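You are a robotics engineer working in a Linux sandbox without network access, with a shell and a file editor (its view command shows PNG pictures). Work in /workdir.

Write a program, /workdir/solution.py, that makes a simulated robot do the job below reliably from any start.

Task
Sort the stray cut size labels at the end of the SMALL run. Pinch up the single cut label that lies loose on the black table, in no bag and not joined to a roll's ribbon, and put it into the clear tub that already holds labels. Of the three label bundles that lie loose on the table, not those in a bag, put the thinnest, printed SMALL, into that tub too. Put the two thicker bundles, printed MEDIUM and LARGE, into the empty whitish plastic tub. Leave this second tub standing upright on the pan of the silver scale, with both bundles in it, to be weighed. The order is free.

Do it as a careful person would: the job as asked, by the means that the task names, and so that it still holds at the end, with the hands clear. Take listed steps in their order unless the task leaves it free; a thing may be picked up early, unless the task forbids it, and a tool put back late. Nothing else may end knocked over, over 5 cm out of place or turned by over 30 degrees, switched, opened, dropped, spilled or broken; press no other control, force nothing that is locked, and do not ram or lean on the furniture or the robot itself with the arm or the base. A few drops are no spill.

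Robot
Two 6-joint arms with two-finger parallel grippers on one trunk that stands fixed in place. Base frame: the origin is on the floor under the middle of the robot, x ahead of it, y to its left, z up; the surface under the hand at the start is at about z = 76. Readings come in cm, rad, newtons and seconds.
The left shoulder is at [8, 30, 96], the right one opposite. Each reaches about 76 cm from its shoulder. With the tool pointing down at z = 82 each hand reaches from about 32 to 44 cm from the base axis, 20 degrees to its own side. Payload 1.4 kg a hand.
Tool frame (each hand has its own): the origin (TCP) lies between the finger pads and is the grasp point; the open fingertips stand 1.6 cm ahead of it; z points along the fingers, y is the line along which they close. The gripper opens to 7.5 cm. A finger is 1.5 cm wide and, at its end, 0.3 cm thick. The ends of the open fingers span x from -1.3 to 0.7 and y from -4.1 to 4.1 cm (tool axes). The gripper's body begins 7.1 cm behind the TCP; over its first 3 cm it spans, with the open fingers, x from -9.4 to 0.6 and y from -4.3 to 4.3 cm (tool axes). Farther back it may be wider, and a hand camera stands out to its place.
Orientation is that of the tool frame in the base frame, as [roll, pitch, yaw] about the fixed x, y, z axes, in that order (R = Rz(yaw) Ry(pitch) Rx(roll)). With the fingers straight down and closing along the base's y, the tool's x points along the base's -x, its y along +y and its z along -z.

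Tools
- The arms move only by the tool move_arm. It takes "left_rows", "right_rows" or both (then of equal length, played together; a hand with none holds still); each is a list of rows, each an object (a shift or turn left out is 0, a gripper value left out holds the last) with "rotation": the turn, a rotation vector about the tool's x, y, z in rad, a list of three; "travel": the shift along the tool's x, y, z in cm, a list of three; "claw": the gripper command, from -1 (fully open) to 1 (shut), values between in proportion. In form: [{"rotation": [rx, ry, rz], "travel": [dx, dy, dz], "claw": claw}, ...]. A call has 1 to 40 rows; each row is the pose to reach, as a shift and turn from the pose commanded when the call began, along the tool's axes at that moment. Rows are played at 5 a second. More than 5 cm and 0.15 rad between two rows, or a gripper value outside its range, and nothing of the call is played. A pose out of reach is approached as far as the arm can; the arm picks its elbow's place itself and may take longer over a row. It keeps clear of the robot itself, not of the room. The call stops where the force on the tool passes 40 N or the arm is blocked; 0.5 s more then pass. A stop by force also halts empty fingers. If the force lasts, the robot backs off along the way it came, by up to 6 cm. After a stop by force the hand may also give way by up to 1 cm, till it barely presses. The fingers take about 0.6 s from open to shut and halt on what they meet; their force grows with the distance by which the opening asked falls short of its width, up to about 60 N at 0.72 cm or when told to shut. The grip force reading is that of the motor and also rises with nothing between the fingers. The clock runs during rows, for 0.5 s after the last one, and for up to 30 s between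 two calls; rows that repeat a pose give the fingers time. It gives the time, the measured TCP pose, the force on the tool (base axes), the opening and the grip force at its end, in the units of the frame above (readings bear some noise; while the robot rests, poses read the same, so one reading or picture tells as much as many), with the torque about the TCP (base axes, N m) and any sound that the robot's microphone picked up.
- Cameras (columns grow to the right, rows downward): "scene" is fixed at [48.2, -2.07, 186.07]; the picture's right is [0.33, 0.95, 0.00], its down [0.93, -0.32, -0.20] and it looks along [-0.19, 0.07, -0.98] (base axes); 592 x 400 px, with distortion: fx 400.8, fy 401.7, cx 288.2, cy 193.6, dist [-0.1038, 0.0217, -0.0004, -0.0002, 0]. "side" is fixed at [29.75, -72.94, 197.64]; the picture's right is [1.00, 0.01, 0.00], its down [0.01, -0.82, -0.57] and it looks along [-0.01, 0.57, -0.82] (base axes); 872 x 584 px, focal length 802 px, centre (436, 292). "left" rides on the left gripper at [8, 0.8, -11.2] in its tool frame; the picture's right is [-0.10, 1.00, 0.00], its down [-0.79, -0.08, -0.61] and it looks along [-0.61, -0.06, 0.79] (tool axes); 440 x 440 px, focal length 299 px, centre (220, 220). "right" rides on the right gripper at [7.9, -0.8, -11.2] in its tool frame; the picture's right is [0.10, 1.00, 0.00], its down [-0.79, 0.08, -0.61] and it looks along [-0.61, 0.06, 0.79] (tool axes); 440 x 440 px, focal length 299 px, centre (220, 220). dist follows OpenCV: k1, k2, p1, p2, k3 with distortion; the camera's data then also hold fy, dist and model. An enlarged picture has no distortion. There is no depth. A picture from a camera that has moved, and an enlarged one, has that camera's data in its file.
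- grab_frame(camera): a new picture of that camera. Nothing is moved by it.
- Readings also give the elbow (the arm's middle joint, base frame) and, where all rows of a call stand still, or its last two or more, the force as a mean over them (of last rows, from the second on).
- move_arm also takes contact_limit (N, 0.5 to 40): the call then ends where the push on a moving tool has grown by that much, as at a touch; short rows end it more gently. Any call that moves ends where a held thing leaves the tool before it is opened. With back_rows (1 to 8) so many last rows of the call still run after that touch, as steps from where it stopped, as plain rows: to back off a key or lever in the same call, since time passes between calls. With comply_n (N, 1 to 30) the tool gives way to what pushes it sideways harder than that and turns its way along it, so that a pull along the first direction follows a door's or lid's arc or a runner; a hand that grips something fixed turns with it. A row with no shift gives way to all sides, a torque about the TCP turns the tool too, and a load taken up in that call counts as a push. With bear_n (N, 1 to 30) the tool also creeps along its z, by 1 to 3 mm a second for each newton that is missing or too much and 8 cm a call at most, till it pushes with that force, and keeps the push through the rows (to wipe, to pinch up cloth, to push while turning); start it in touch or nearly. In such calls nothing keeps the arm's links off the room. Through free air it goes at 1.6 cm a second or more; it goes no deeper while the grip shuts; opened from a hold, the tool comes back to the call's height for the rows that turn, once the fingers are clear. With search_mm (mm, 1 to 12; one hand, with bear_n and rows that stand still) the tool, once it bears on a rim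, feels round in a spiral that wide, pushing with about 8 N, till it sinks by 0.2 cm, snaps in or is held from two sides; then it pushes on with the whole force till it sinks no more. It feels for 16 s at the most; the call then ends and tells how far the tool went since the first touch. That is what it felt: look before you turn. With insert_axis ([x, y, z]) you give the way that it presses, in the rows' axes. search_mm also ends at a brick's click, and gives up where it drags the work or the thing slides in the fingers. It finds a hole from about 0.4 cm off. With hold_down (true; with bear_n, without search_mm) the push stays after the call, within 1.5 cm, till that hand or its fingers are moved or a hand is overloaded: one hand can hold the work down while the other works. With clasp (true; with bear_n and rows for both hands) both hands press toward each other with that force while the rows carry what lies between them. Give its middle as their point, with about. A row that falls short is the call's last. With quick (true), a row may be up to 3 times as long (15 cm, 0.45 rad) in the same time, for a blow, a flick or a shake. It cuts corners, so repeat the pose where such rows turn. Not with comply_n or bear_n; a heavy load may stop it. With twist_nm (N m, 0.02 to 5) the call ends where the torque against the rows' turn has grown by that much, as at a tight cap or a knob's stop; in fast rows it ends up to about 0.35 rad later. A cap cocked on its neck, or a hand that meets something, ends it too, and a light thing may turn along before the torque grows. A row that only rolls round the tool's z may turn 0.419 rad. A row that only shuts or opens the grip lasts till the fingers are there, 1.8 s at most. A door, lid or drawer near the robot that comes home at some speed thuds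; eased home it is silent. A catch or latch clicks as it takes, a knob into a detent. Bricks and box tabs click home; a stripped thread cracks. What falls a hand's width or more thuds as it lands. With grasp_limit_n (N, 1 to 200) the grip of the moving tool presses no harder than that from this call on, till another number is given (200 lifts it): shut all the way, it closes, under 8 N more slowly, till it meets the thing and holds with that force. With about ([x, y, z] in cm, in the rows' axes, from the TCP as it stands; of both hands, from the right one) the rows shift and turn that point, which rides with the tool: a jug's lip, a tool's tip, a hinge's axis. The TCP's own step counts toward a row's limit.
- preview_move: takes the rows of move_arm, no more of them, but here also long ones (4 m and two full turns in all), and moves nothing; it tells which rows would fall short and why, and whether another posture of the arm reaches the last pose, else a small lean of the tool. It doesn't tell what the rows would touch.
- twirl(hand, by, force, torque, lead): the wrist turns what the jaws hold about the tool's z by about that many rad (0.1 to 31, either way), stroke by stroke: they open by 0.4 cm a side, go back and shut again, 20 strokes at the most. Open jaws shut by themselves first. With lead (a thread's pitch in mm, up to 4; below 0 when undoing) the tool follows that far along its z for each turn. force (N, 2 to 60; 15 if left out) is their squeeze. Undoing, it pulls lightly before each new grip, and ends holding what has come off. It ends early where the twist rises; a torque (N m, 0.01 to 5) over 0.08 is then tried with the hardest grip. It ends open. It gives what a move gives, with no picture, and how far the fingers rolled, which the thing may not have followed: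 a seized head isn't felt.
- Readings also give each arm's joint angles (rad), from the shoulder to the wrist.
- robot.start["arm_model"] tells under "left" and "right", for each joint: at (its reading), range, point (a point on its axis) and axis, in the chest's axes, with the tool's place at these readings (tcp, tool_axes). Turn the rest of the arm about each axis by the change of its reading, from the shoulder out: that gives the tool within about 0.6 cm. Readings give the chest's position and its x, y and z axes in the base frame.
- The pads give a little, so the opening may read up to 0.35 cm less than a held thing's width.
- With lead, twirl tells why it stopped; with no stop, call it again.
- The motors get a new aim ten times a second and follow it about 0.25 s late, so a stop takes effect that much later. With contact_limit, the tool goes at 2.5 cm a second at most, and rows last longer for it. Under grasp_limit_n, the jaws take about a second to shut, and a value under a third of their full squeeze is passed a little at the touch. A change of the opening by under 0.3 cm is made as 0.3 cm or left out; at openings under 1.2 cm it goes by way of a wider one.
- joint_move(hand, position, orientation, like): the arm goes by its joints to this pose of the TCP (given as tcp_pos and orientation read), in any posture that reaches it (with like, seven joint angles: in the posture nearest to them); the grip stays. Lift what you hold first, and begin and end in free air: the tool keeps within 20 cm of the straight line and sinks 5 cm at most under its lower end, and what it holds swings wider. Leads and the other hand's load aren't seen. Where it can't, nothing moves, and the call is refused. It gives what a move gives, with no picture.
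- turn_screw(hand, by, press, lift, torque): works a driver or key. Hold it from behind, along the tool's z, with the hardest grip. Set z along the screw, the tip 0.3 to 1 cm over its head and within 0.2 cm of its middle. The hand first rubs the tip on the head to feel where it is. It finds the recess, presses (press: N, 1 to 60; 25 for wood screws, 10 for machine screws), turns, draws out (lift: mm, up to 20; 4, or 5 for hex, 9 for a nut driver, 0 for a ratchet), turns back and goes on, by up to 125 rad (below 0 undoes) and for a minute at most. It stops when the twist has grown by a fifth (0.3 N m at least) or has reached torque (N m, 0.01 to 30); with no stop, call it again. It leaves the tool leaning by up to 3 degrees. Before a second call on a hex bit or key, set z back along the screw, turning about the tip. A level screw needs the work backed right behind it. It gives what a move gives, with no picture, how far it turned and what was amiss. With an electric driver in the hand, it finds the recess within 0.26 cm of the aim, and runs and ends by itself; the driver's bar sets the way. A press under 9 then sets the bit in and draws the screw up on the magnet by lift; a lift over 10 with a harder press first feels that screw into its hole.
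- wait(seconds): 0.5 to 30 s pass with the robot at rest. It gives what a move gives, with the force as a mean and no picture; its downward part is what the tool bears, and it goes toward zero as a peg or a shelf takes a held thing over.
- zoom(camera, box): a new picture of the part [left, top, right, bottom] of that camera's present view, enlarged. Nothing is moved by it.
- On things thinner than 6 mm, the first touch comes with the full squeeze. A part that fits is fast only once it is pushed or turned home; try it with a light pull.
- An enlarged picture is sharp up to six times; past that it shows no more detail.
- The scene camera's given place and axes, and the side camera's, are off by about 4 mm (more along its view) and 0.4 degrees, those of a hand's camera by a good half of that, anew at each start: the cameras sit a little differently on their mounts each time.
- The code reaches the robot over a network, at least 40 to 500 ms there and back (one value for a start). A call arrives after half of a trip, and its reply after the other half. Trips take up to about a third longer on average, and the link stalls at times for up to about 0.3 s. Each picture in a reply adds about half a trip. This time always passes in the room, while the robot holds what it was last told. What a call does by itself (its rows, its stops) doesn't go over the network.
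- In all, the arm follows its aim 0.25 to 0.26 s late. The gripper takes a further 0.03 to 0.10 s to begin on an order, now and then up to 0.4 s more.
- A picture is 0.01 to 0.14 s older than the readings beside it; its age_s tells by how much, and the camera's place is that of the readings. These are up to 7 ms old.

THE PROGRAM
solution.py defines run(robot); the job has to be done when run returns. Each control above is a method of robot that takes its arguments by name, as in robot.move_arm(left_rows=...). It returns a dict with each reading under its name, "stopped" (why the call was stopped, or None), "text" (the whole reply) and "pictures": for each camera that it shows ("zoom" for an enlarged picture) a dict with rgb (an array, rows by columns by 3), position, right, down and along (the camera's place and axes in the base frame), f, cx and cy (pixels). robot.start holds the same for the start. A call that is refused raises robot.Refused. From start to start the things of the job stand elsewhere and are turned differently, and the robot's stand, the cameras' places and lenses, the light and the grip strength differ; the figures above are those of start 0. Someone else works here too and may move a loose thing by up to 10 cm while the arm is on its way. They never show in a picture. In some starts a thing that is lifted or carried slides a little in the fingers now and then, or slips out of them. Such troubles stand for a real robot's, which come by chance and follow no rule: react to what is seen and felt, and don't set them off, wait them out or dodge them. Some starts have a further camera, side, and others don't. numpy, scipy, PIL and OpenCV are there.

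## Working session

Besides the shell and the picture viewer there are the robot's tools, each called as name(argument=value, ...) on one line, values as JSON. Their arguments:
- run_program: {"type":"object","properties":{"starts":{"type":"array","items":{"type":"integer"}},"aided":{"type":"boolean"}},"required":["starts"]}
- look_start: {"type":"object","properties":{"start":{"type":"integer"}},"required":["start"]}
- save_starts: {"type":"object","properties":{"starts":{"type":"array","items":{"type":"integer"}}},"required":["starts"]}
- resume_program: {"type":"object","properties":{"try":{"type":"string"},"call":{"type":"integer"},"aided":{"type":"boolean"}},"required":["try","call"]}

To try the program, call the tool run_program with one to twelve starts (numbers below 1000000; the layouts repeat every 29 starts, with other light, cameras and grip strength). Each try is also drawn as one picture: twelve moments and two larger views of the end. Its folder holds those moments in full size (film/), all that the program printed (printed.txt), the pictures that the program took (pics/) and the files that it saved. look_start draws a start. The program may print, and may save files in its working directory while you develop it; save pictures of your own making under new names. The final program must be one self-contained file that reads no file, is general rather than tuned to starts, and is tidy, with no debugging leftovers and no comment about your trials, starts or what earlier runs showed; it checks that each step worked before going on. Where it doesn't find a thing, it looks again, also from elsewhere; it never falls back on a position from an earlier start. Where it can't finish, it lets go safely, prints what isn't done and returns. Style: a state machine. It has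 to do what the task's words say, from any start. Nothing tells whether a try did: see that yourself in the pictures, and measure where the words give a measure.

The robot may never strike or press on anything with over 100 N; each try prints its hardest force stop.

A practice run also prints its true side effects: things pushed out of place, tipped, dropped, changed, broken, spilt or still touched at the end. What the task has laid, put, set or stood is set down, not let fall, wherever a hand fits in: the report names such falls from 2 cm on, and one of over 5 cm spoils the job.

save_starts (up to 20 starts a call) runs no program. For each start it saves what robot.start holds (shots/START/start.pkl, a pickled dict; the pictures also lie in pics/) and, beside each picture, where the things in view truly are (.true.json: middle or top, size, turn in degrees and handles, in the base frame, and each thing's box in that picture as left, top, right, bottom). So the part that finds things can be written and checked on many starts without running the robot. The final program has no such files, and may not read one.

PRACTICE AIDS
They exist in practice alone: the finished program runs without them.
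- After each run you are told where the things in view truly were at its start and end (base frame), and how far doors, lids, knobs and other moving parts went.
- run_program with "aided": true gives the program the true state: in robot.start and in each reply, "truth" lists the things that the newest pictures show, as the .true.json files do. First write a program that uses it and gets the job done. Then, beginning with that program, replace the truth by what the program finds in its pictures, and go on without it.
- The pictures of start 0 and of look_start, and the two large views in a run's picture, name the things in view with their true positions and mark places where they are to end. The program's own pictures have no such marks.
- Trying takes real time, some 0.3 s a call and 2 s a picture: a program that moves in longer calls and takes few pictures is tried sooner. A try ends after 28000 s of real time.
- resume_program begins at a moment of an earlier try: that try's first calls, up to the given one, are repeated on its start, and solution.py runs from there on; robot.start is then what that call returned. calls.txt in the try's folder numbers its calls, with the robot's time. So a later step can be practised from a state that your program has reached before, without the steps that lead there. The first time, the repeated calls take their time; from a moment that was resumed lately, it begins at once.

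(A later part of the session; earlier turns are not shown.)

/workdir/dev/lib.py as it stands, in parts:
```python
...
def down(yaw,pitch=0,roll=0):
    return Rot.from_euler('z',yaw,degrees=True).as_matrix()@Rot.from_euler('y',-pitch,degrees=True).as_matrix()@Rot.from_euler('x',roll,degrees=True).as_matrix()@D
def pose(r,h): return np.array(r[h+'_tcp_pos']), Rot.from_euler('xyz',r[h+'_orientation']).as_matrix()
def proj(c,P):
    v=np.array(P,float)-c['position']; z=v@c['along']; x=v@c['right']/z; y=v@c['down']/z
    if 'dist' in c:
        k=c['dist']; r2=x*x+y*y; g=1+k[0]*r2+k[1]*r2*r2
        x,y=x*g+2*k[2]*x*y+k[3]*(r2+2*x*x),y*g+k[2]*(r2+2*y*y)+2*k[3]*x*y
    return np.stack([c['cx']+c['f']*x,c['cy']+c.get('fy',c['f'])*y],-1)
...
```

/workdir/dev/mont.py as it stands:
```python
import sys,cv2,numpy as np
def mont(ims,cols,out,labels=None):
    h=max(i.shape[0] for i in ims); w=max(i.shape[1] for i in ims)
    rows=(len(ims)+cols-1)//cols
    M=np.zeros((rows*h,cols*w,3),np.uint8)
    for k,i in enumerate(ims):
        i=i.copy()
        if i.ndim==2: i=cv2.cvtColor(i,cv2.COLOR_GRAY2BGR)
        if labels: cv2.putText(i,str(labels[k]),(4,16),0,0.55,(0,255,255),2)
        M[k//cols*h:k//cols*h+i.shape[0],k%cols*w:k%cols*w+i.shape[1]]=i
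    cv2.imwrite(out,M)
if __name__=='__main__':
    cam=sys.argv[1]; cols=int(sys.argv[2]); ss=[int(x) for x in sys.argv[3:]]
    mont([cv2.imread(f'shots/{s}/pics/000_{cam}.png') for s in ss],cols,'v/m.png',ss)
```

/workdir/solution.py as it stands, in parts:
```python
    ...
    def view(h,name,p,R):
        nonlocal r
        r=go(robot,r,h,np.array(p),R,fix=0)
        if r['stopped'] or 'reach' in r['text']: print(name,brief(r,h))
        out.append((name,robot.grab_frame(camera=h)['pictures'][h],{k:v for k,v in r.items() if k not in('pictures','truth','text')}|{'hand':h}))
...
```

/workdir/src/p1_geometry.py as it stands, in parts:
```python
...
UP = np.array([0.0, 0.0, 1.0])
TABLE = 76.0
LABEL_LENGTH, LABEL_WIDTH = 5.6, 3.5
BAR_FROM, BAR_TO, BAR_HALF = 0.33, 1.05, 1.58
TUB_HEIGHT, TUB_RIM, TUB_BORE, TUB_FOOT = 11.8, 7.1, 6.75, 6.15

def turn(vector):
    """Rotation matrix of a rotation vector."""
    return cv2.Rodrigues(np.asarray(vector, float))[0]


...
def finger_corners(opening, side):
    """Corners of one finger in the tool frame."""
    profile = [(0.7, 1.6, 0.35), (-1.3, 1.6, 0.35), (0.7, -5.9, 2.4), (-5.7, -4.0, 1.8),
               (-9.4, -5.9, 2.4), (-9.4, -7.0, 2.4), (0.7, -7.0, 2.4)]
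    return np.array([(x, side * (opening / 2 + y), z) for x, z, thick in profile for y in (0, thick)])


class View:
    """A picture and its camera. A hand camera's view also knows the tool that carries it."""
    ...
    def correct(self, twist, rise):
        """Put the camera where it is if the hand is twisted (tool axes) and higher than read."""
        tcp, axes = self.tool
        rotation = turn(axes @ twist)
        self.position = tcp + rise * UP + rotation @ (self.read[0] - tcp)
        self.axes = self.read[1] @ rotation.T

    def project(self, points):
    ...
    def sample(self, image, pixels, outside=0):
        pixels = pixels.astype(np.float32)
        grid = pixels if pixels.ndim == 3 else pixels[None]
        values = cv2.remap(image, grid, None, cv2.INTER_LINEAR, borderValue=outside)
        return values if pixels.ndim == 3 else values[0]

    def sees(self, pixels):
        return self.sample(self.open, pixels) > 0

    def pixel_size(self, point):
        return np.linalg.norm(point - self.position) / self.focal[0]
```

View /workdir/v/m.png

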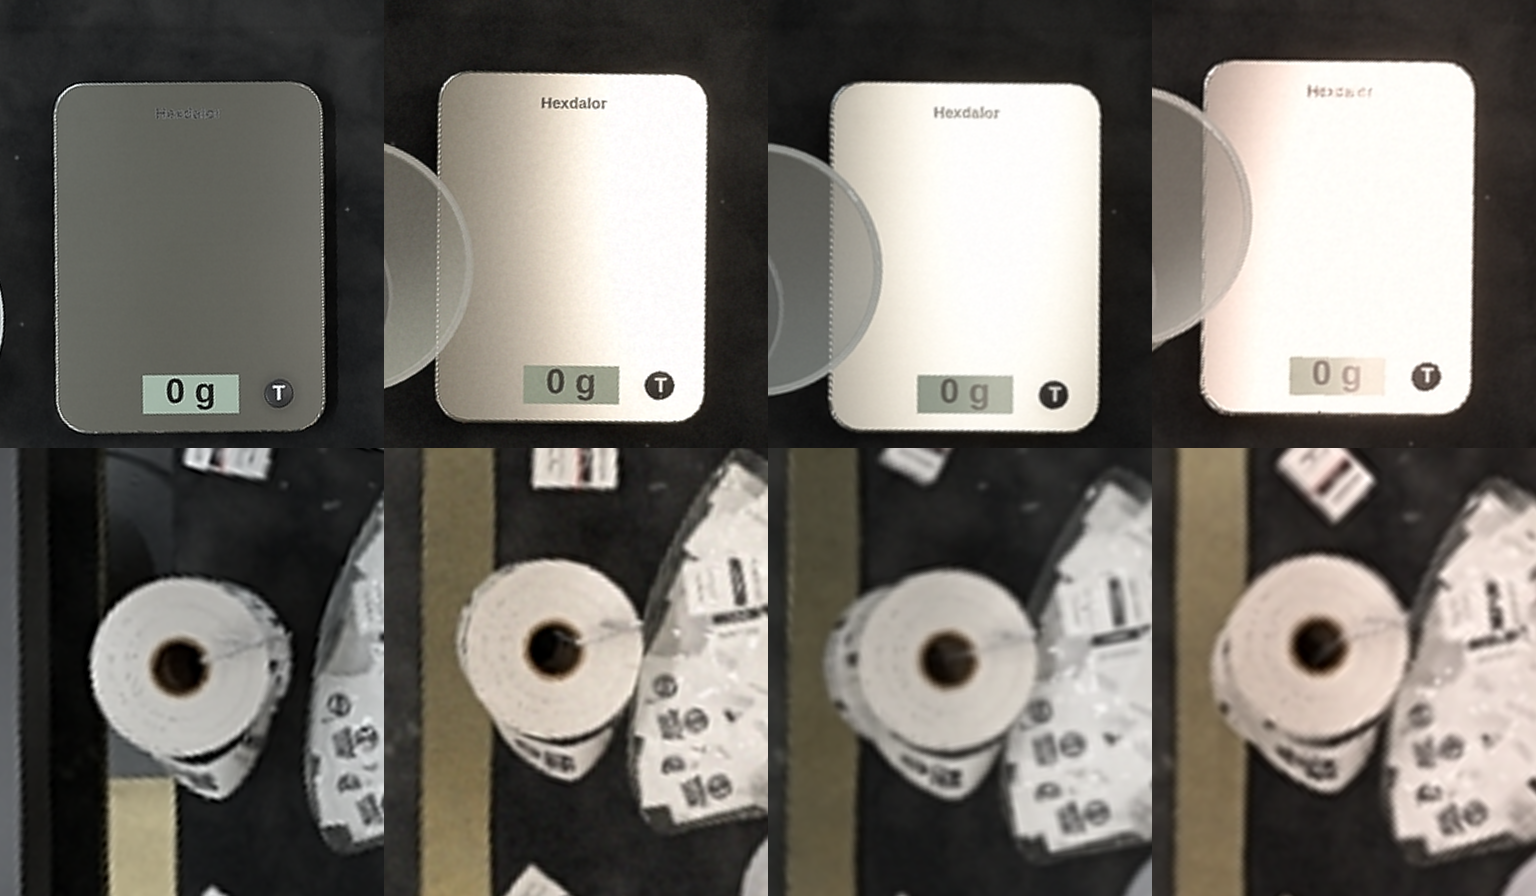

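```bash
cd /workdir; sed -i 's/11.8, 7.1, 6.75, 6.15/11.8, 7.3, 6.9, 6.3/' src/p1_geometry.py
cat > src/p2_vision.py <<'E'
from p1_geometry import *  # BUILD: drop

THICKNESS = {"SMALL": 1.6, "MEDIUM": 2.4, "LARGE": 3.2}
SCALE_LENGTH, SCALE_WIDTH, SCALE_HEIGHT, PAN_OFFSET = 21.9, 16.8, 1.8, 1.9
ROLL_RADIUS, ROLL_CORE, ROLL_HEIGHT = 5.6, 1.7, 10.5


def line_edge(start, end, bright, level=1.0, step=0.25):
    """Samples of a straight edge: u, v, level (0 foot, 1 top) and the way to its bright side."""
    start, end = np.array(start, float), np.array(end, float)
    share = np.linspace(0.08, 0.92, max(2, int(np.linalg.norm(end - start) / step)))[:, None]
    return np.hstack([start + (end - start) * share, np.tile([level, *bright], (len(share), 1))])


def ring_edge(radius, outward):
    angle = np.linspace(0, 2 * np.pi, int(radius * 16), endpoint=False)
    spoke = np.column_stack([np.cos(angle), np.sin(angle)])
    return np.column_stack([radius * spoke, np.ones(len(angle)), outward * spoke])


class Thing:
    """An upright thing. Its pose is x, y, yaw, height and the level that it stands on."""

    def __init__(self, xy, yaw, height, level=TABLE):
        self.pose = np.array([xy[0], xy[1], yaw, height, level], float)
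        self.slack = np.array([5.0, 5.0, 0.5, 0.001, 0.001])
        self.match = self.support = 0.0

    xy = property(lambda self: self.pose[:2].copy())
    yaw = property(lambda self: self.pose[2])
    height = property(lambda self: self.pose[3])
    level = property(lambda self: self.pose[4])
    top = property(lambda self: np.append(self.xy, self.level + self.height))

    def place(self, local):
        """Base-frame points of (u, v, share of the height)."""
        local = np.asarray(local, float)
        cos, sin = np.cos(self.yaw), np.sin(self.yaw)
        u, v, share = local[..., 0], local[..., 1], local[..., 2]
        return np.stack([self.pose[0] + u * cos - v * sin, self.pose[1] + u * sin + v * cos,
                         self.level + share * self.height], axis=-1)

    def distance(self, other):
        return np.linalg.norm(self.xy - other.xy)


class Tub(Thing):
    def __init__(self, xy, level=TABLE):
        super().__init__(xy, 0.0, TUB_HEIGHT, level)
        self.slack[2] = 0.001

    def edges(self, eye=None):
        return np.vstack([ring_edge(TUB_RIM, -1), ring_edge(TUB_BORE, 1)])


class Roll(Thing):
    def __init__(self, xy):
        super().__init__(xy, 0.0, ROLL_HEIGHT)

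    def edges(self, eye=None):
        return np.vstack([ring_edge(ROLL_RADIUS, -1)] + 3 * [ring_edge(ROLL_CORE, 1)])


class Scale(Thing):
    """Its yaw points from the display toward the pan."""

    def __init__(self, xy, yaw=0.0):
        super().__init__(xy, yaw, SCALE_HEIGHT)

    @property
    def pan(self):
        return self.place([PAN_OFFSET, 0, 1])

    def edges(self, eye=None):
        a, b = SCALE_LENGTH / 2, SCALE_WIDTH / 2
        return np.vstack([edge for s in (-1, 1) for edge in (
            line_edge((s * a, 1 - b), (s * a, b - 1), (-s, 0), step=0.5),
            line_edge((1 - a, s * b), (a - 1, s * b), (0, -s), step=0.5))])


class Stack(Thing):
    """A label or a bundle of them. Its yaw points to the end with the dark bar."""

    def __init__(self, xy, yaw, height, level=TABLE, width=LABEL_WIDTH, printed=True):
        super().__init__(xy, yaw, height, level)
        self.width, self.printed = width, printed

    def corners(self):
        a, b = LABEL_LENGTH / 2, self.width / 2
        return np.array([(a, -b), (a, b), (-a, b), (-a, -b)])

    def edges(self, eye):
        """The outline as seen from the eye, and the dark bar."""
        eye = (turn(-self.yaw * UP) @ (eye - self.top))[:2]
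        corners, edges = self.corners(), []
        for k, normal in enumerate(np.array([(1, 0), (0, 1), (-1, 0), (0, -1)])):
            faces_eye = (eye - corners[k]) @ normal > 0
            edges.append(line_edge(corners[k], corners[(k + 1) % 4], -normal, 0.0 if faces_eye else 1.0))
        if self.printed:
            edges.append(line_edge((BAR_TO, -BAR_HALF), (BAR_TO, BAR_HALF), (1, 0)))
            edges += [line_edge((BAR_FROM, s * BAR_HALF), (BAR_TO, s * BAR_HALF), (0, s)) for s in (-1, 1)]
        return np.vstack(edges)

    def sketch(self, eye, step):
        """How it looks in a top view at the height of its top: picture and mask."""
        fine = step / 3
        half = 3 * int(np.ceil((4.2 + self.height * 0.5) / step)) + 1
        canvas = np.zeros((2 * half + 1, 2 * half + 1), np.float32)

        def paint(corners, tone, shift=(0, 0)):
            flat = corners @ turn(self.yaw * UP)[:2, :2].T
            points = np.vstack([flat, flat + shift]) / fine + half
            cv2.fillConvexPoly(canvas, cv2.convexHull(np.round(points).astype(np.int32)), tone)

        sight = eye - self.top
        paint(self.corners(), 0.6, sight[:2] * self.height / (sight[2] + self.height))
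        paint(self.corners(), 1.0)
        if self.printed:
            paint(np.array([(u, v) for u in (BAR_FROM, BAR_TO) for v in (-BAR_HALF, BAR_HALF)]), 0.25)
        size = len(canvas) // 3
        picture = cv2.resize(canvas, (size, size), interpolation=cv2.INTER_AREA)
        return picture, ndimage.distance_transform_edt(picture < 0.1) * step < 0.65


class TopView:
    """A view resampled onto a level plane: columns run along x, rows along y."""

    def __init__(self, view, centre, size, z, step):
        xs, ys = (c + np.arange(-int(s / 2 / step), int(s / 2 / step) + 1) * step
                  for c, s in zip(centre, np.broadcast_to(size, 2)))
        self.xy = np.stack(np.meshgrid(xs, ys), axis=-1)
        self.step = step
        pixels = view.project(np.dstack([self.xy, np.full(self.xy.shape[:2], z)]))
        coarser = step / view.pixel_size(np.array([centre[0], centre[1], z]))
        rgb = cv2.GaussianBlur(view.rgb, (0, 0), 0.4 * coarser) if coarser > 1.2 else view.rgb
        self.rgb = view.sample(rgb, pixels)
        self.grey = self.rgb.mean(axis=2)
        self.seen = cv2.erode(view.sees(pixels).astype(np.uint8), np.ones((5, 5), np.uint8)).astype(np.float32)

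    @staticmethod
    def correlate(image, kernel):
        return cv2.filter2D(image, -1, kernel.astype(np.float32), borderType=cv2.BORDER_CONSTANT)

    def edge_match(self, things):
        """For each thing, the share of its edges that the picture bears out at each place."""
        rgb = cv2.GaussianBlur(self.rgb, (0, 0), 0.7)
        slope = np.gradient(rgb, axis=1) + 1j * np.gradient(rgb, axis=0)
        field = (slope ** 2).sum(axis=2) / ((np.abs(slope) ** 2).sum(axis=2) + 25) * self.seen
        for thing in things:
            edges = thing.edges()
            cells = (thing.place(edges[:, :3])[:, :2] - thing.xy) / self.step
            half = int(np.abs(cells).max()) + 4
            column, row = np.round(cells + half).astype(int).T
            doubled = 2 * (np.arctan2(edges[:, 4], edges[:, 3]) + thing.yaw)
            kernels = np.zeros((3, 2 * half + 1, 2 * half + 1), np.float32)
            for kernel, weight in zip(kernels, (np.cos(doubled), np.sin(doubled), 1.0)):
                np.add.at(kernel, (row, column), weight / len(edges))
            cos, sin, count = (cv2.GaussianBlur(kernel, (0, 0), 0.7) for kernel in kernels)
            hits = self.correlate(field.real.astype(np.float32), cos) + self.correlate(field.imag.astype(np.float32), sin)
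            yield hits / np.maximum(self.correlate(self.seen, count), 0.7)

    def sketch_match(self, stacks, eye):
        """For each stack, the normalised correlation of its sketch with the picture at each place."""
        grey = self.grey * self.seen
        for stack in stacks:
            picture, mask = stack.sketch(eye, self.step)
            picture = (picture - picture[mask].mean()) * mask
            count = np.maximum(self.correlate(self.seen, mask), 1)
            mean = self.correlate(grey, mask) / count
            spread = np.maximum(self.correlate(grey * grey, mask) - count * mean ** 2, 150 * count)
            product = self.correlate(grey, picture) - mean * self.correlate(self.seen, picture)
            yield product / np.sqrt(spread * (picture ** 2).sum())

    def best(self, things, matches, count, apart):
        """Copies of the things at the best-matching places, best first."""
        matches = np.array(list(matches))
        which, score = matches.argmax(axis=0), matches.max(axis=0)
        found = []
        for _ in range(count):
            cell = np.unravel_index(score.argmax(), score.shape)
            thing = copy.deepcopy(things[which[cell]])
            thing.pose[:2], thing.match = self.xy[cell], float(score[cell])
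            found.append(thing)
            score[np.linalg.norm(self.xy - thing.xy, axis=2) < apart] = -1
        return found


def find_edges(view, thing, edges, reach):
    """Looks across each edge for a rise in brightness: (in view, found, pixel, normal)."""
    local, bright = edges[:, :3], np.column_stack([edges[:, 3:], np.zeros(len(edges))])
    pixels = view.project(thing.place(local))
    along = view.project(thing.place(local + 0.05 * np.cross(UP, bright))) - pixels
    along /= np.linalg.norm(along, axis=1, keepdims=True) + 1e-9
    normal = along[:, ::-1] * [-1, 1]
    normal *= np.sign(((view.project(thing.place(local + 0.05 * bright)) - pixels) * normal).sum(1))[:, None]
    offsets = np.arange(-reach - 1.5, reach + 1.6, 0.5)
    probes = pixels[:, None] + offsets[:, None] * normal[:, None]
    profile = sum(view.sample(view.grey, probes + k * along[:, None]) for k in (-1.5, 0, 1.5)) / 3
    rise, offsets = 2 * ndimage.gaussian_filter1d(profile, 1.5, axis=1, order=1)[:, 3:-3], offsets[3:-3]
    peak = np.clip((rise * np.exp(-0.5 * (offsets / reach) ** 2)).argmax(axis=1), 1, len(offsets) - 2)
    before, at, after = (rise[np.arange(len(peak)), peak + k] for k in (-1, 0, 1))
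    shift = offsets[peak] + 0.5 * np.clip(0.5 * (before - after) / np.minimum(before - 2 * at + after, -1e-6), -1, 1)
    visible = view.sees(probes).all(axis=1)
    return visible, visible & (at > 2.5), pixels + normal * shift[:, None], normal


def fit(view, thing, reach, error=None, error_slack=None):
    """Moves the thing till its edges lie on those of the picture, searching `reach` cm around them.

    With `error` (twist in tool axes and rise of the hand), that is refined too and returned.
    thing.support becomes the share of its edges that fit.
    """
    start = thing.pose.copy() if error is None else np.concatenate([thing.pose, error])
    slack = thing.slack if error is None else np.concatenate([thing.slack, error_slack])
    values, pixel = start.copy(), view.pixel_size(thing.top)
    tolerance = max(1.0, 0.08 / pixel)

    def apply(state):
        thing.pose = state[:5].copy()
        if error is not None:
            view.correct(state[5:8], state[8])

    for span in np.geomspace(max(reach / pixel, 2.5 * tolerance), 2.5 * tolerance, 7):
        apply(values)
        edges = thing.edges(view.position)
        _, found, pixels, normal = find_edges(view, thing, edges, span)

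        def misfit(state):
            apply(state)
            return ((view.project(thing.place(edges[found, :3])) - pixels[found]) * normal[found]).sum(axis=1)

        residual = misfit(values)
        jacobian = np.column_stack([(misfit(values + step) - residual) / 1e-4 for step in 1e-4 * np.eye(len(values))])
        change = np.zeros(len(values))
        for _ in range(4):
            weight = 0.25 / tolerance ** 2 / (1 + ((residual + jacobian @ change) / (0.3 * span)) ** 2)
            change = -np.linalg.solve(jacobian.T @ (jacobian * weight[:, None]) + np.diag(slack ** -2.0),
                                      jacobian.T @ (weight * residual) + (values - start) / slack ** 2)
        values = values + change
    apply(values)
    edges = thing.edges(view.position)
    visible, found, pixels, _ = find_edges(view, thing, edges, 2.5 * tolerance)
    close = np.linalg.norm(view.project(thing.place(edges[:, :3])) - pixels, axis=1) < 1.5 * tolerance
    thing.support = (found & close).sum() / max(visible.sum(), 0.6 * len(edges))
    return values[5:]


def patch(view, thing, us, vs, share=1.0):
    """The picture's colours on a grid of the thing's own coordinates: rows along u, columns along v."""
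    v, u = np.meshgrid(vs, us)
    return view.sample(view.rgb, view.project(thing.place(np.dstack([u, v, np.full(u.shape, share)]))))


def read_word(view, stack):
    """How well each size word matches the print on the stack's dark bar."""
    step = 0.035
    bar = patch(view, stack, np.arange(1.17, 0.22, -step), np.arange(1.3, -1.3, -step)).mean(axis=2)
    scores = {}
    for word, height in (("SMALL", 0.40), ("MEDIUM", 0.34), ("LARGE", 0.40)):
        canvas = np.zeros((80, 400), np.uint8)
        cv2.putText(canvas, word, (10, 60), cv2.FONT_HERSHEY_SIMPLEX, 2, 255, 7)
        x, y, w, h = cv2.boundingRect(canvas)
        scores[word] = 0.0
        for width in (1.68, 1.76, 1.84):
            letters = cv2.resize(canvas[y:y + h, x:x + w].astype(np.float32),
                                 (round(width / step), round(height / step)), interpolation=cv2.INTER_AREA)
            letters = cv2.GaussianBlur(np.pad(letters, 1), (0, 0), 0.9)
            scores[word] = max(scores[word], float(cv2.matchTemplate(bar, letters, cv2.TM_CCOEFF_NORMED).max()))
    return scores


def band_redness(view, stack):
    """How much redder than the rest the reddest stripe across the stack's middle is."""
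    stripes = np.median(patch(view, stack, np.arange(-0.9, 0.9, 0.04), np.linspace(-0.4, 0.4, 21) * stack.width), axis=1)
    white = np.percentile(stripes, 70, axis=0) + 1
    return float((stripes[:, 0] / white[0] - (stripes[:, 1:] / white[1:]).mean(axis=1)).max())


def dark_surround(view, stack):
    """The share of the stack's outline that has bare black table beside it."""
    edges = stack.edges(view.position)
    edges = edges[(np.abs(edges[:, 0]) > 2.7) | (np.abs(edges[:, 1]) > stack.width / 2 - 0.01)]
    beside = view.project(stack.place(np.column_stack([edges[:, :2] - 0.7 * edges[:, 3:], edges[:, 2]])))
    white = np.median(patch(view, stack, np.linspace(-2.4, 0, 9), np.linspace(-0.4, 0.4, 9) * stack.width))
    return float((view.sample(view.grey, beside) < 0.4 * white).mean())


def search_stacks(view, model, centre, size, count=1, step=0.12, yaws=None):
    """The places and turns where a stack like the model shows best."""
    models = []
    for yaw in np.radians(np.arange(0, 360 if model.printed else 180, 10)) if yaws is None else yaws:
        models.append(copy.deepcopy(model))
        models[-1].pose[:3] = centre[0], centre[1], yaw
    top = TopView(view, centre, size, model.top[2], step)
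    return top.best(models, top.sketch_match(models, view.position), count, 3.0)


def search_outline(view, models, centre, size, count=1, step=0.2):
    """The places where the edges of one of the models show best."""
    top = TopView(view, centre, size, models[0].top[2], step)
    return top.best(models, top.edge_match(models), count, 8.0)
E
sed -i '1s/^/import copy\n\n/' src/p1_geometry.py
cat > dev/t_scene.py <<'E'
import sys,json,time; sys.path.insert(0,'/workdir/dev'); sys.path.insert(0,'/workdir/src')
from p2_vision import *
import pickle
for s in map(int,sys.argv[1:]):
    d=pickle.load(open(f'shots/{s}/start.pkl','rb')); T=json.load(open(f'shots/{s}/pics/000_scene.true.json'))['things']
    C={k:np.array(t.get('centre',t.get('top')))[:2] for k in ['single','label tub','SMALL','MEDIUM','LARGE','spare','scale'] for t in T if k in t['name']}
    v=View(d['pictures']['scene']); t0=time.time()
    def nm(xy):
        k=min(C,key=lambda k:np.linalg.norm(C[k]-xy)); e=np.linalg.norm(C[k]-xy)
        return f'{k[:3]}{e:.1f}' if e<2.6 else '(%d,%d)'%tuple(xy)
    tubs=search_outline(v,[Tub((0,0))],(47,0),(70,110),4)
    roll=search_outline(v,[Roll((0,0))],(47,0),(70,110),2)
    sc=search_outline(v,[Scale((0,0),y) for y in np.radians(np.arange(0,180,3))],(52,0),(70,110),3,0.35)
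    for x in sc: fit(v,x,1.0)
    t1=time.time()
    st=search_stacks(v,Stack((0,0),0,1.5),(40,0),(50,104),8,0.25)
    print(s,'T',*[f'{nm(t.xy)}:{t.match:.2f}' for t in tubs],'R',*[f'{nm(t.xy)}:{t.match:.2f}' for t in roll],'S',*[f'{nm(t.xy)}:{t.match:.2f}/{t.support:.2f}' for t in sc],'\n    ',*[f'{nm(t.xy)}:{t.match:.2f}' for t in st],'%.1f %.1f'%(t1-t0,time.time()-t1))
E
python3 dev/t_scene.py 0 1 3 5 8 9 13 15 23 25
```

```text
0 T spa0.4:0.91 lab0.4:0.84 (28,-8):0.43 (63,-32):0.41 R (26,-6):0.90 lab2.0:0.53 S sca2.1:0.90/1.00 (68,-13):0.63/0.41 (30,53):0.50/0.49 
     SMA0.4:0.93 sin0.6:0.89 LAR0.5:0.86 MED0.6:0.79 (46,29):0.64 (39,34):0.64 (53,41):0.63 (59,10):0.59 0.7 0.6
1 T spa0.8:0.75 lab1.2:0.56 (31,-8):0.39 (73,-2):0.38 R (32,-6):0.93 (50,-22):0.41 S sca2.5:0.88/1.00 (78,-14):0.63/0.32 (80,14):0.61/0.21 
     MED1.0:0.92 SMA1.0:0.91 sin0.8:0.84 (18,38):0.79 LAR0.9:0.74 (35,-30):0.72 (19,-37):0.70 (18,13):0.67 0.7 0.6
3 T spa0.5:0.72 lab0.5:0.61 (25,-3):0.44 (41,50):0.38 R (25,-1):0.95 (44,-18):0.48 S sca2.3:0.82/0.88 (42,-37):0.54/0.71 (45,0):0.53/0.65 
     LAR0.9:0.93 SMA0.9:0.92 MED0.9:0.91 sin1.0:0.85 (37,-26):0.75 (29,-24):0.71 (60,50):0.67 (32,-33):0.64 0.7 0.6
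5 T spa0.6:0.86 lab0.5:0.82 (32,-3):0.42 (77,6):0.39 R (31,-1):0.88 lab1.1:0.49 S sca1.4:0.94/1.00 (41,-45):0.66/0.34 (33,-48):0.62/0.52 
     SMA0.6:0.95 LAR1.5:0.94 sin0.8:0.85 MED0.9:0.82 (18,43):0.63 (18,-15):0.62 (46,-31):0.61 (27,-49):0.60 0.8 0.6
8 T spa0.8:0.86 (43,53):0.44 (31,-7):0.42 lab0.8:0.35 R (32,-5):0.93 (44,14):0.45 S sca1.4:0.91/0.91 (81,19):0.63/0.05 (75,-1):0.59/0.49 
     SMA0.9:0.96 MED1.1:0.95 LAR1.7:0.91 sin0.7:0.81 (18,5):0.61 (61,-25):0.60 (59,-31):0.59 (38,-38):0.59 0.7 0.6
9 T spa0.4:0.82 lab0.4:0.65 (58,-54):0.38 (67,-2):0.36 R (26,-5):0.87 MED1.9:0.41 S sca1.5:0.90/0.93 (42,20):0.50/0.33 (72,-13):0.45/0.32 
     SMA0.6:0.94 MED0.7:0.92 LAR1.2:0.87 sin0.8:0.81 (30,-29):0.70 (21,-35):0.66 (43,-23):0.59 (21,34):0.58 0.7 0.6
13 T spa0.8:0.76 lab0.9:0.67 (25,-3):0.39 (67,2):0.36 R (25,-1):0.94 (44,-18):0.51 S sca2.0:0.76/0.91 (42,-44):0.55/0.57 (45,0):0.48/0.71 
     SMA1.0:0.93 LAR1.1:0.92 MED1.0:0.90 sin1.0:0.85 (29,-24):0.71 (35,-25):0.71 (32,-34):0.70 (62,47):0.62 0.7 0.6
15 T spa0.3:0.91 lab0.4:0.83 (32,-2):0.45 (67,-26):0.40 R (31,0):0.86 (52,-16):0.55 S sca1.3:0.90/1.00 (79,21):0.51/0.15 (20,44):0.51/0.42 
     SMA0.4:0.94 sin0.8:0.84 (35,-24):0.72 LAR0.7:0.65 (32,37):0.64 (40,-25):0.64 (18,-46):0.61 (26,38):0.61 0.7 0.6
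23 T spa1.0:0.79 lab0.8:0.68 (78,-46):0.46 (37,52):0.44 R (31,0):0.91 MED1.9:0.46 S sca0.9:0.95/1.00 (78,24):0.61/0.18 (75,3):0.57/0.62 
     MED1.6:0.94 SMA1.2:0.94 sin1.4:0.85 (34,-23):0.72 (25,-27):0.67 (17,6):0.66 (17,38):0.65 (39,-24):0.65 0.7 0.6
25 T lab1.4:0.72 spa1.6:0.60 (15,-36):0.46 (30,-2):0.41 R (27,-2):0.85 (50,-16):0.51 S (59,24):0.88/1.00 (17,45):0.55/0.35 (41,25):0.55/0.62 
     SMA1.3:0.94 MED1.3:0.86 sin1.8:0.82 LAR0.7:0.74 (44,31):0.72 (23,-38):0.70 (31,-25):0.69 (23,49):0.66 0.7 0.6
```

```bash
cd /workdir; cat > dev/t_zoom.py <<'E'
import sys,json,time; sys.path.insert(0,'/workdir/dev'); sys.path.insert(0,'/workdir/src')
from p2_vision import *
from lib import pose,pickle
for s in (0,2,19,23):
    S,T,out=pickle.load(open(f'runs/005_start{s}/out.pkl','rb'))
    for n,c,r in out:
        k=n.lstrip('z')
        if k not in ('single','SMALL','MEDIUM','LARGE'): continue
        t=T[k]; th=0.03 if k=='single' else t['size'][2]; yaw=-38.6 if k=='single' else t['yaw']+90
        if r is None:
            v=View(c); st=search_stacks(v,Stack((0,0),0,1.5),t['centre'][:2],12)[0]; st.slack[3]=1.5; fit(v,st,0.6); e=np.zeros(4)
        else:
            if s in (2,19): continue
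            h=r['hand']; v=View(c,pose(r,h),r[h+'_opening']); st=search_stacks(v,Stack((0,0),0,th),t['centre'][:2],14)[0]; st.slack[3]=1.0
            e=fit(v,st,0.6,np.zeros(4),np.array([.06,.06,.06,.6]))
        w=read_word(v,st)
        print(s,'%-8s'%n,'m%.2f s%.2f'%(st.match,st.support),'dxy',np.round(st.xy-t['centre'][:2],1),'dyaw %.1f'%((np.degrees(st.yaw)-yaw+180)%360-180),'h %.2f'%st.height,' '.join('%.2f'%x for x in w.values()),'red %.2f dark %.2f'%(band_redness(v,st),dark_surround(v,st)),np.round(np.degrees(e[:3]),1) if r else '',round(e[3],2) if r else '')
E
python3 dev/t_zoom.py
```

```text
0 zsingle  m0.79 s0.99 dxy [ 0.3 -0.4] dyaw 1.0 h 0.07 0.77 0.27 0.29 red 0.00 dark 0.90  
0 zSMALL   m0.92 s1.00 dxy [-0.4 -0.4] dyaw 0.6 h -0.34 0.78 0.28 0.28 red 0.40 dark 1.00  
0 zMEDIUM  m0.79 s1.00 dxy [-0.2 -0.5] dyaw 0.6 h 1.83 0.44 0.79 0.28 red 0.42 dark 0.76  
0 zLARGE   m0.94 s0.99 dxy [-0.5  0.5] dyaw 1.7 h -0.12 0.37 0.23 0.82 red 0.41 dark 0.90  
0 single   m0.86 s1.00 dxy [-0.1  1.3] dyaw -1.3 h 0.25 0.72 0.32 0.33 red 0.02 dark 0.93 [0.6 0.5 0. ] -0.17
0 single   m0.89 s1.00 dxy [-0.3  0.9] dyaw -1.2 h 0.20 0.81 0.25 0.27 red 0.01 dark 0.93 [ 0.8  0.7 -0. ] -0.11
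0 single   m0.86 s1.00 dxy [-0.4  0.7] dyaw -1.2 h 0.17 0.79 0.26 0.32 red 0.01 dark 0.93 [0.9 1.  0. ] -0.07
0 single   m0.88 s1.00 dxy [-0.2  1.2] dyaw -1.8 h 0.28 0.81 0.29 0.30 red 0.02 dark 0.92 [0.3 0.4 0. ] -0.16
0 SMALL    m0.60 s0.84 dxy [0.1 1.7] dyaw -1.2 h 1.04 0.68 0.28 0.32 red 0.27 dark 0.69 [ 2.7  1.9 -0.4] -0.35
0 SMALL    m0.90 s1.00 dxy [-1.   1.8] dyaw -1.5 h 1.63 0.74 0.32 0.33 red 0.24 dark 1.00 [ 1.3  0.5 -0.3] -0.07
0 SMALL    m0.94 s1.00 dxy [-0.3 -1.9] dyaw 2.6 h 1.44 0.71 0.29 0.41 red 0.19 dark 1.00 [-0.2  0.3  0.1] 0.01
0 SMALL    m0.93 s0.99 dxy [-0.4 -1.6] dyaw 2.9 h 1.47 0.77 0.26 0.37 red 0.22 dark 1.00 [0.  0.3 0. ] 0.0
0 MEDIUM   m0.92 s1.00 dxy [ 0.5 -0.6] dyaw 3.2 h 2.15 0.50 0.64 0.30 red 0.23 dark 1.00 [-0.7  0.9  0.1] -0.02
0 MEDIUM   m0.90 s0.99 dxy [ 0.4 -0.5] dyaw 3.1 h 2.18 0.46 0.57 0.34 red 0.25 dark 1.00 [-0.5  1.1  0. ] 0.0
0 LARGE    m0.89 s1.00 dxy [ 1.  -0.1] dyaw 4.6 h 3.14 0.52 0.28 0.68 red 0.19 dark 1.00 [ 0.4  0.8 -0. ] -0.03
0 LARGE    m0.89 s1.00 dxy [ 0.8 -0.1] dyaw 4.5 h 3.10 0.48 0.29 0.74 red 0.23 dark 1.00 [ 0.3  0.9 -0. ] -0.02
2 zsingle  m0.83 s0.99 dxy [-0.7  0.7] dyaw 0.1 h 0.12 0.82 0.27 0.28 red 0.02 dark 0.92  
2 zSMALL   m0.95 s1.00 dxy [-0.3  0.7] dyaw -0.7 h 0.97 0.82 0.28 0.28 red 0.41 dark 1.00  
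2 zMEDIUM  m0.96 s0.99 dxy [-0.2  0.7] dyaw -0.4 h 1.88 0.49 0.77 0.30 red 0.41 dark 1.00  
2 zLARGE   m0.88 s0.99 dxy [0.  0.7] dyaw -0.4 h 2.44 0.39 0.25 0.78 red 0.43 dark 1.00  
19 zsingle  m0.85 s1.00 dxy [-0. -0.] dyaw 0.3 h 0.22 0.87 0.26 0.29 red 0.01 dark 0.92  
19 zSMALL   m0.93 s1.00 dxy [ 0.3 -0. ] dyaw -0.9 h 1.24 0.86 0.28 0.33 red 0.32 dark 1.00  
19 zMEDIUM  m0.96 s1.00 dxy [0.4 0. ] dyaw -0.2 h 2.07 0.54 0.78 0.32 red 0.37 dark 1.00  
19 zLARGE   m0.85 s0.99 dxy [ 0.4 -0.1] dyaw 1.3 h 3.04 0.47 0.27 0.86 red 0.32 dark 0.89  
23 zsingle  m0.85 s1.00 dxy [-0.9  0.9] dyaw 0.3 h 0.32 0.85 0.27 0.32 red 0.02 dark 0.92  
23 zSMALL   m0.92 s1.00 dxy [-0.6  1.1] dyaw -1.0 h 1.44 0.81 0.26 0.32 red 0.31 dark 1.00  
23 zMEDIUM  m0.96 s1.00 dxy [-0.5  1.2] dyaw -0.4 h 2.09 0.52 0.72 0.31 red 0.29 dark 1.00  
23 zLARGE   m0.90 s1.00 dxy [0.  2.9] dyaw 0.9 h 0.14 0.43 0.26 0.82 red 0.29 dark 0.71  
23 single   m0.87 s1.00 dxy [-0.4  0.6] dyaw -1.9 h 0.27 0.69 0.19 0.39 red 0.03 dark 0.92 [ 0.   0.1 -0. ] -0.15
23 single   m0.89 s1.00 dxy [-0.4  0.6] dyaw -1.9 h 0.18 0.76 0.25 0.32 red 0.04 dark 0.92 [-0.1  0.2 -0. ] -0.09
23 single   m0.88 s1.00 dxy [-0.4  0.4] dyaw -2.2 h 0.10 0.81 0.31 0.31 red 0.03 dark 0.92 [-0.2  0.4 -0. ] -0.05
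23 single   m0.88 s1.00 dxy [-0.2  0.5] dyaw -2.3 h 0.30 0.73 0.24 0.37 red 0.03 dark 0.92 [-0.1  0.2 -0. ] -0.14
23 SMALL    m0.50 s0.51 dxy [1.  2.2] dyaw 178.3 h 2.22 0.38 0.33 0.30 red 0.01 dark 0.54 [-1.2  0.2  0.3] 0.02
23 SMALL    m0.94 s1.00 dxy [-0.3  1. ] dyaw -3.3 h 1.64 0.68 0.25 0.37 red 0.14 dark 1.00 [ 0.8  0.7 -0.1] -0.23
23 SMALL    m0.91 s1.00 dxy [ 0.3 -0.7] dyaw -3.1 h 1.58 0.70 0.24 0.37 red 0.20 dark 1.00 [-2.8  0.2  0.6] -0.28
23 SMALL    m0.90 s0.99 dxy [-0.3 -0.9] dyaw -2.3 h 1.44 0.63 0.24 0.31 red 0.27 dark 1.00 [-0.1  0.6  0.1] -0.41
23 MEDIUM   m0.96 s1.00 dxy [-0.  -0.9] dyaw -1.6 h 2.52 0.38 0.49 0.28 red 0.20 dark 1.00 [-0.5  0.3  0.1] -0.1
23 MEDIUM   m0.95 s1.00 dxy [-0.1 -0.7] dyaw -1.8 h 2.51 0.43 0.52 0.39 red 0.23 dark 1.00 [-0.5  0.3  0.1] -0.06
23 LARGE    m0.91 s1.00 dxy [0.1 0.1] dyaw -1.1 h 3.28 0.49 0.29 0.62 red 0.20 dark 1.00 [-2.   0.5  0.3] 0.03
23 LARGE    m0.90 s1.00 dxy [-0. -0.] dyaw -1.2 h 3.29 0.49 0.30 0.70 red 0.22 dark 1.00 [-2.   0.7  0.4] 0.07
```

```bash
cd /workdir; python3 - <<'E'
import sys; sys.path.insert(0,'dev'); sys.path.insert(0,'src')
from lib import *
from p1_geometry import finger_corners
import itertools
def cloud(w):
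    parts=[finger_corners(w,-1),finger_corners(w,1)]
    P=[]
    for f in parts:
        for a,b in itertools.combinations(range(len(f)),2):
            if {a//2,b//2} in ({0,4},{1,4},{0,5},{1,5}): continue
            P.append(np.linspace(f[a],f[b],14))
    def box(x0,x1,y,z0,z1):
        c=np.array([(x,yy,z) for x in (x0,x1) for yy in(-y,y) for z in(z0,z1)])
        for a,b in itertools.combinations(c,2):
            if (a!=b).sum()==1: P.append(np.linspace(a,b,14))
    box(-9.4,0.6,4.3,-7.1,-9.0); box(-9.4,-7.4,1.4,-9,-11); box(-1.5,8,0.9,-11.6,-12.4); box(7.1,10.3,2,-10.4,-13.6)
    return np.vstack(P)
def clear(Q):
    r=np.hypot(Q[:,0],Q[:,1]); z=Q[:,2]; zc=np.clip(z,0,11.8); rin=6.1+0.8*zc/11.8
    d=np.hypot(np.maximum(np.abs(r-(rin+0.2))-0.2,0),z-zc); return d.min()
for w in (0.8,4.3):
  C=cloud(w)
  for m in (0.2,0.5,0.9):
    out=[]
    for th in (0,10,20,25,30,35,40):
        R=down(0,th); Q=(C-[0,0,1.6])@R.T; best=(99,0)
        for s in np.arange(-6,4,0.25):
            h=14
            while h>0 and clear(Q+[s,0,h-0.2])>=m: h-=0.2
            best=min(best,(round(h,1),s))
        out.append(f'{th}: h{best[0]} s{best[1]:.1f}')
    print(w,m,' | '.join(out))
S,T,out=pickle.load(open('runs/005_start0/out.pkl','rb'))
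im=S['pictures']['side']['rgb'][...,::-1].copy(); im2=S['pictures']['scene']['rgb'][...,::-1].copy()
for c,i in ((S['pictures']['side'],im),(S['pictures']['scene'],im2)):
  for z in (89.5,):
    for x in (-8,12):
      for y in range(-40,41,5): cv2.circle(i,tuple(proj(c,[x,y,z]).astype(int).tolist()),2,(0,0,255),-1)
S=pickle.load(open('shots/1/start.pkl','rb')); c=S['pictures']['side']; im3=c['rgb'][...,::-1].copy()
for z in (89.5,82):
    for y in range(-40,41,5): cv2.circle(im3,tuple(proj(c,[12,y,z]).astype(int).tolist()),2,(0,0,255),-1)
from mont import mont
mont([im[:400,:592],im2,cv2.resize(im3,(592,400))],3,'v/m.png')
E
```

```text
0.8 0.2 0: h2.8 s-4.5 | 10: h1.8 s-2.8 | 20: h0.4 s-0.8 | 25: h1.0 s0.2 | 30: h1.4 s1.0 | 35: h2.2 s1.8 | 40: h2.8 s2.2
0.8 0.5 0: h3.6 s-5.0 | 10: h2.2 s-2.2 | 20: h1.8 s-0.5 | 25: h1.4 s0.5 | 30: h2.0 s1.2 | 35: h2.8 s2.0 | 40: h3.6 s2.8
0.8 0.9 0: h4.0 s-4.5 | 10: h3.8 s-2.2 | 20: h3.0 s-0.2 | 25: h2.6 s1.0 | 30: h2.8 s1.8 | 35: h3.6 s2.5 | 40: h4.4 s3.0
4.3 0.2 0: h4.6 s-4.2 | 10: h3.2 s-2.5 | 20: h2.2 s-0.8 | 25: h1.6 s0.0 | 30: h1.4 s1.0 | 35: h2.2 s1.8 | 40: h2.8 s2.2
4.3 0.5 0: h5.2 s-4.0 | 10: h3.8 s-2.2 | 20: h2.8 s-0.8 | 25: h2.8 s0.2 | 30: h2.2 s1.2 | 35: h2.8 s2.0 | 40: h3.6 s2.8
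4.3 0.9 0: h5.8 s-3.5 | 10: h4.8 s-1.8 | 20: h3.8 s-0.2 | 25: h3.4 s0.5 | 30: h3.4 s1.5 | 35: h3.6 s2.5 | 40: h4.4 s3.0
```

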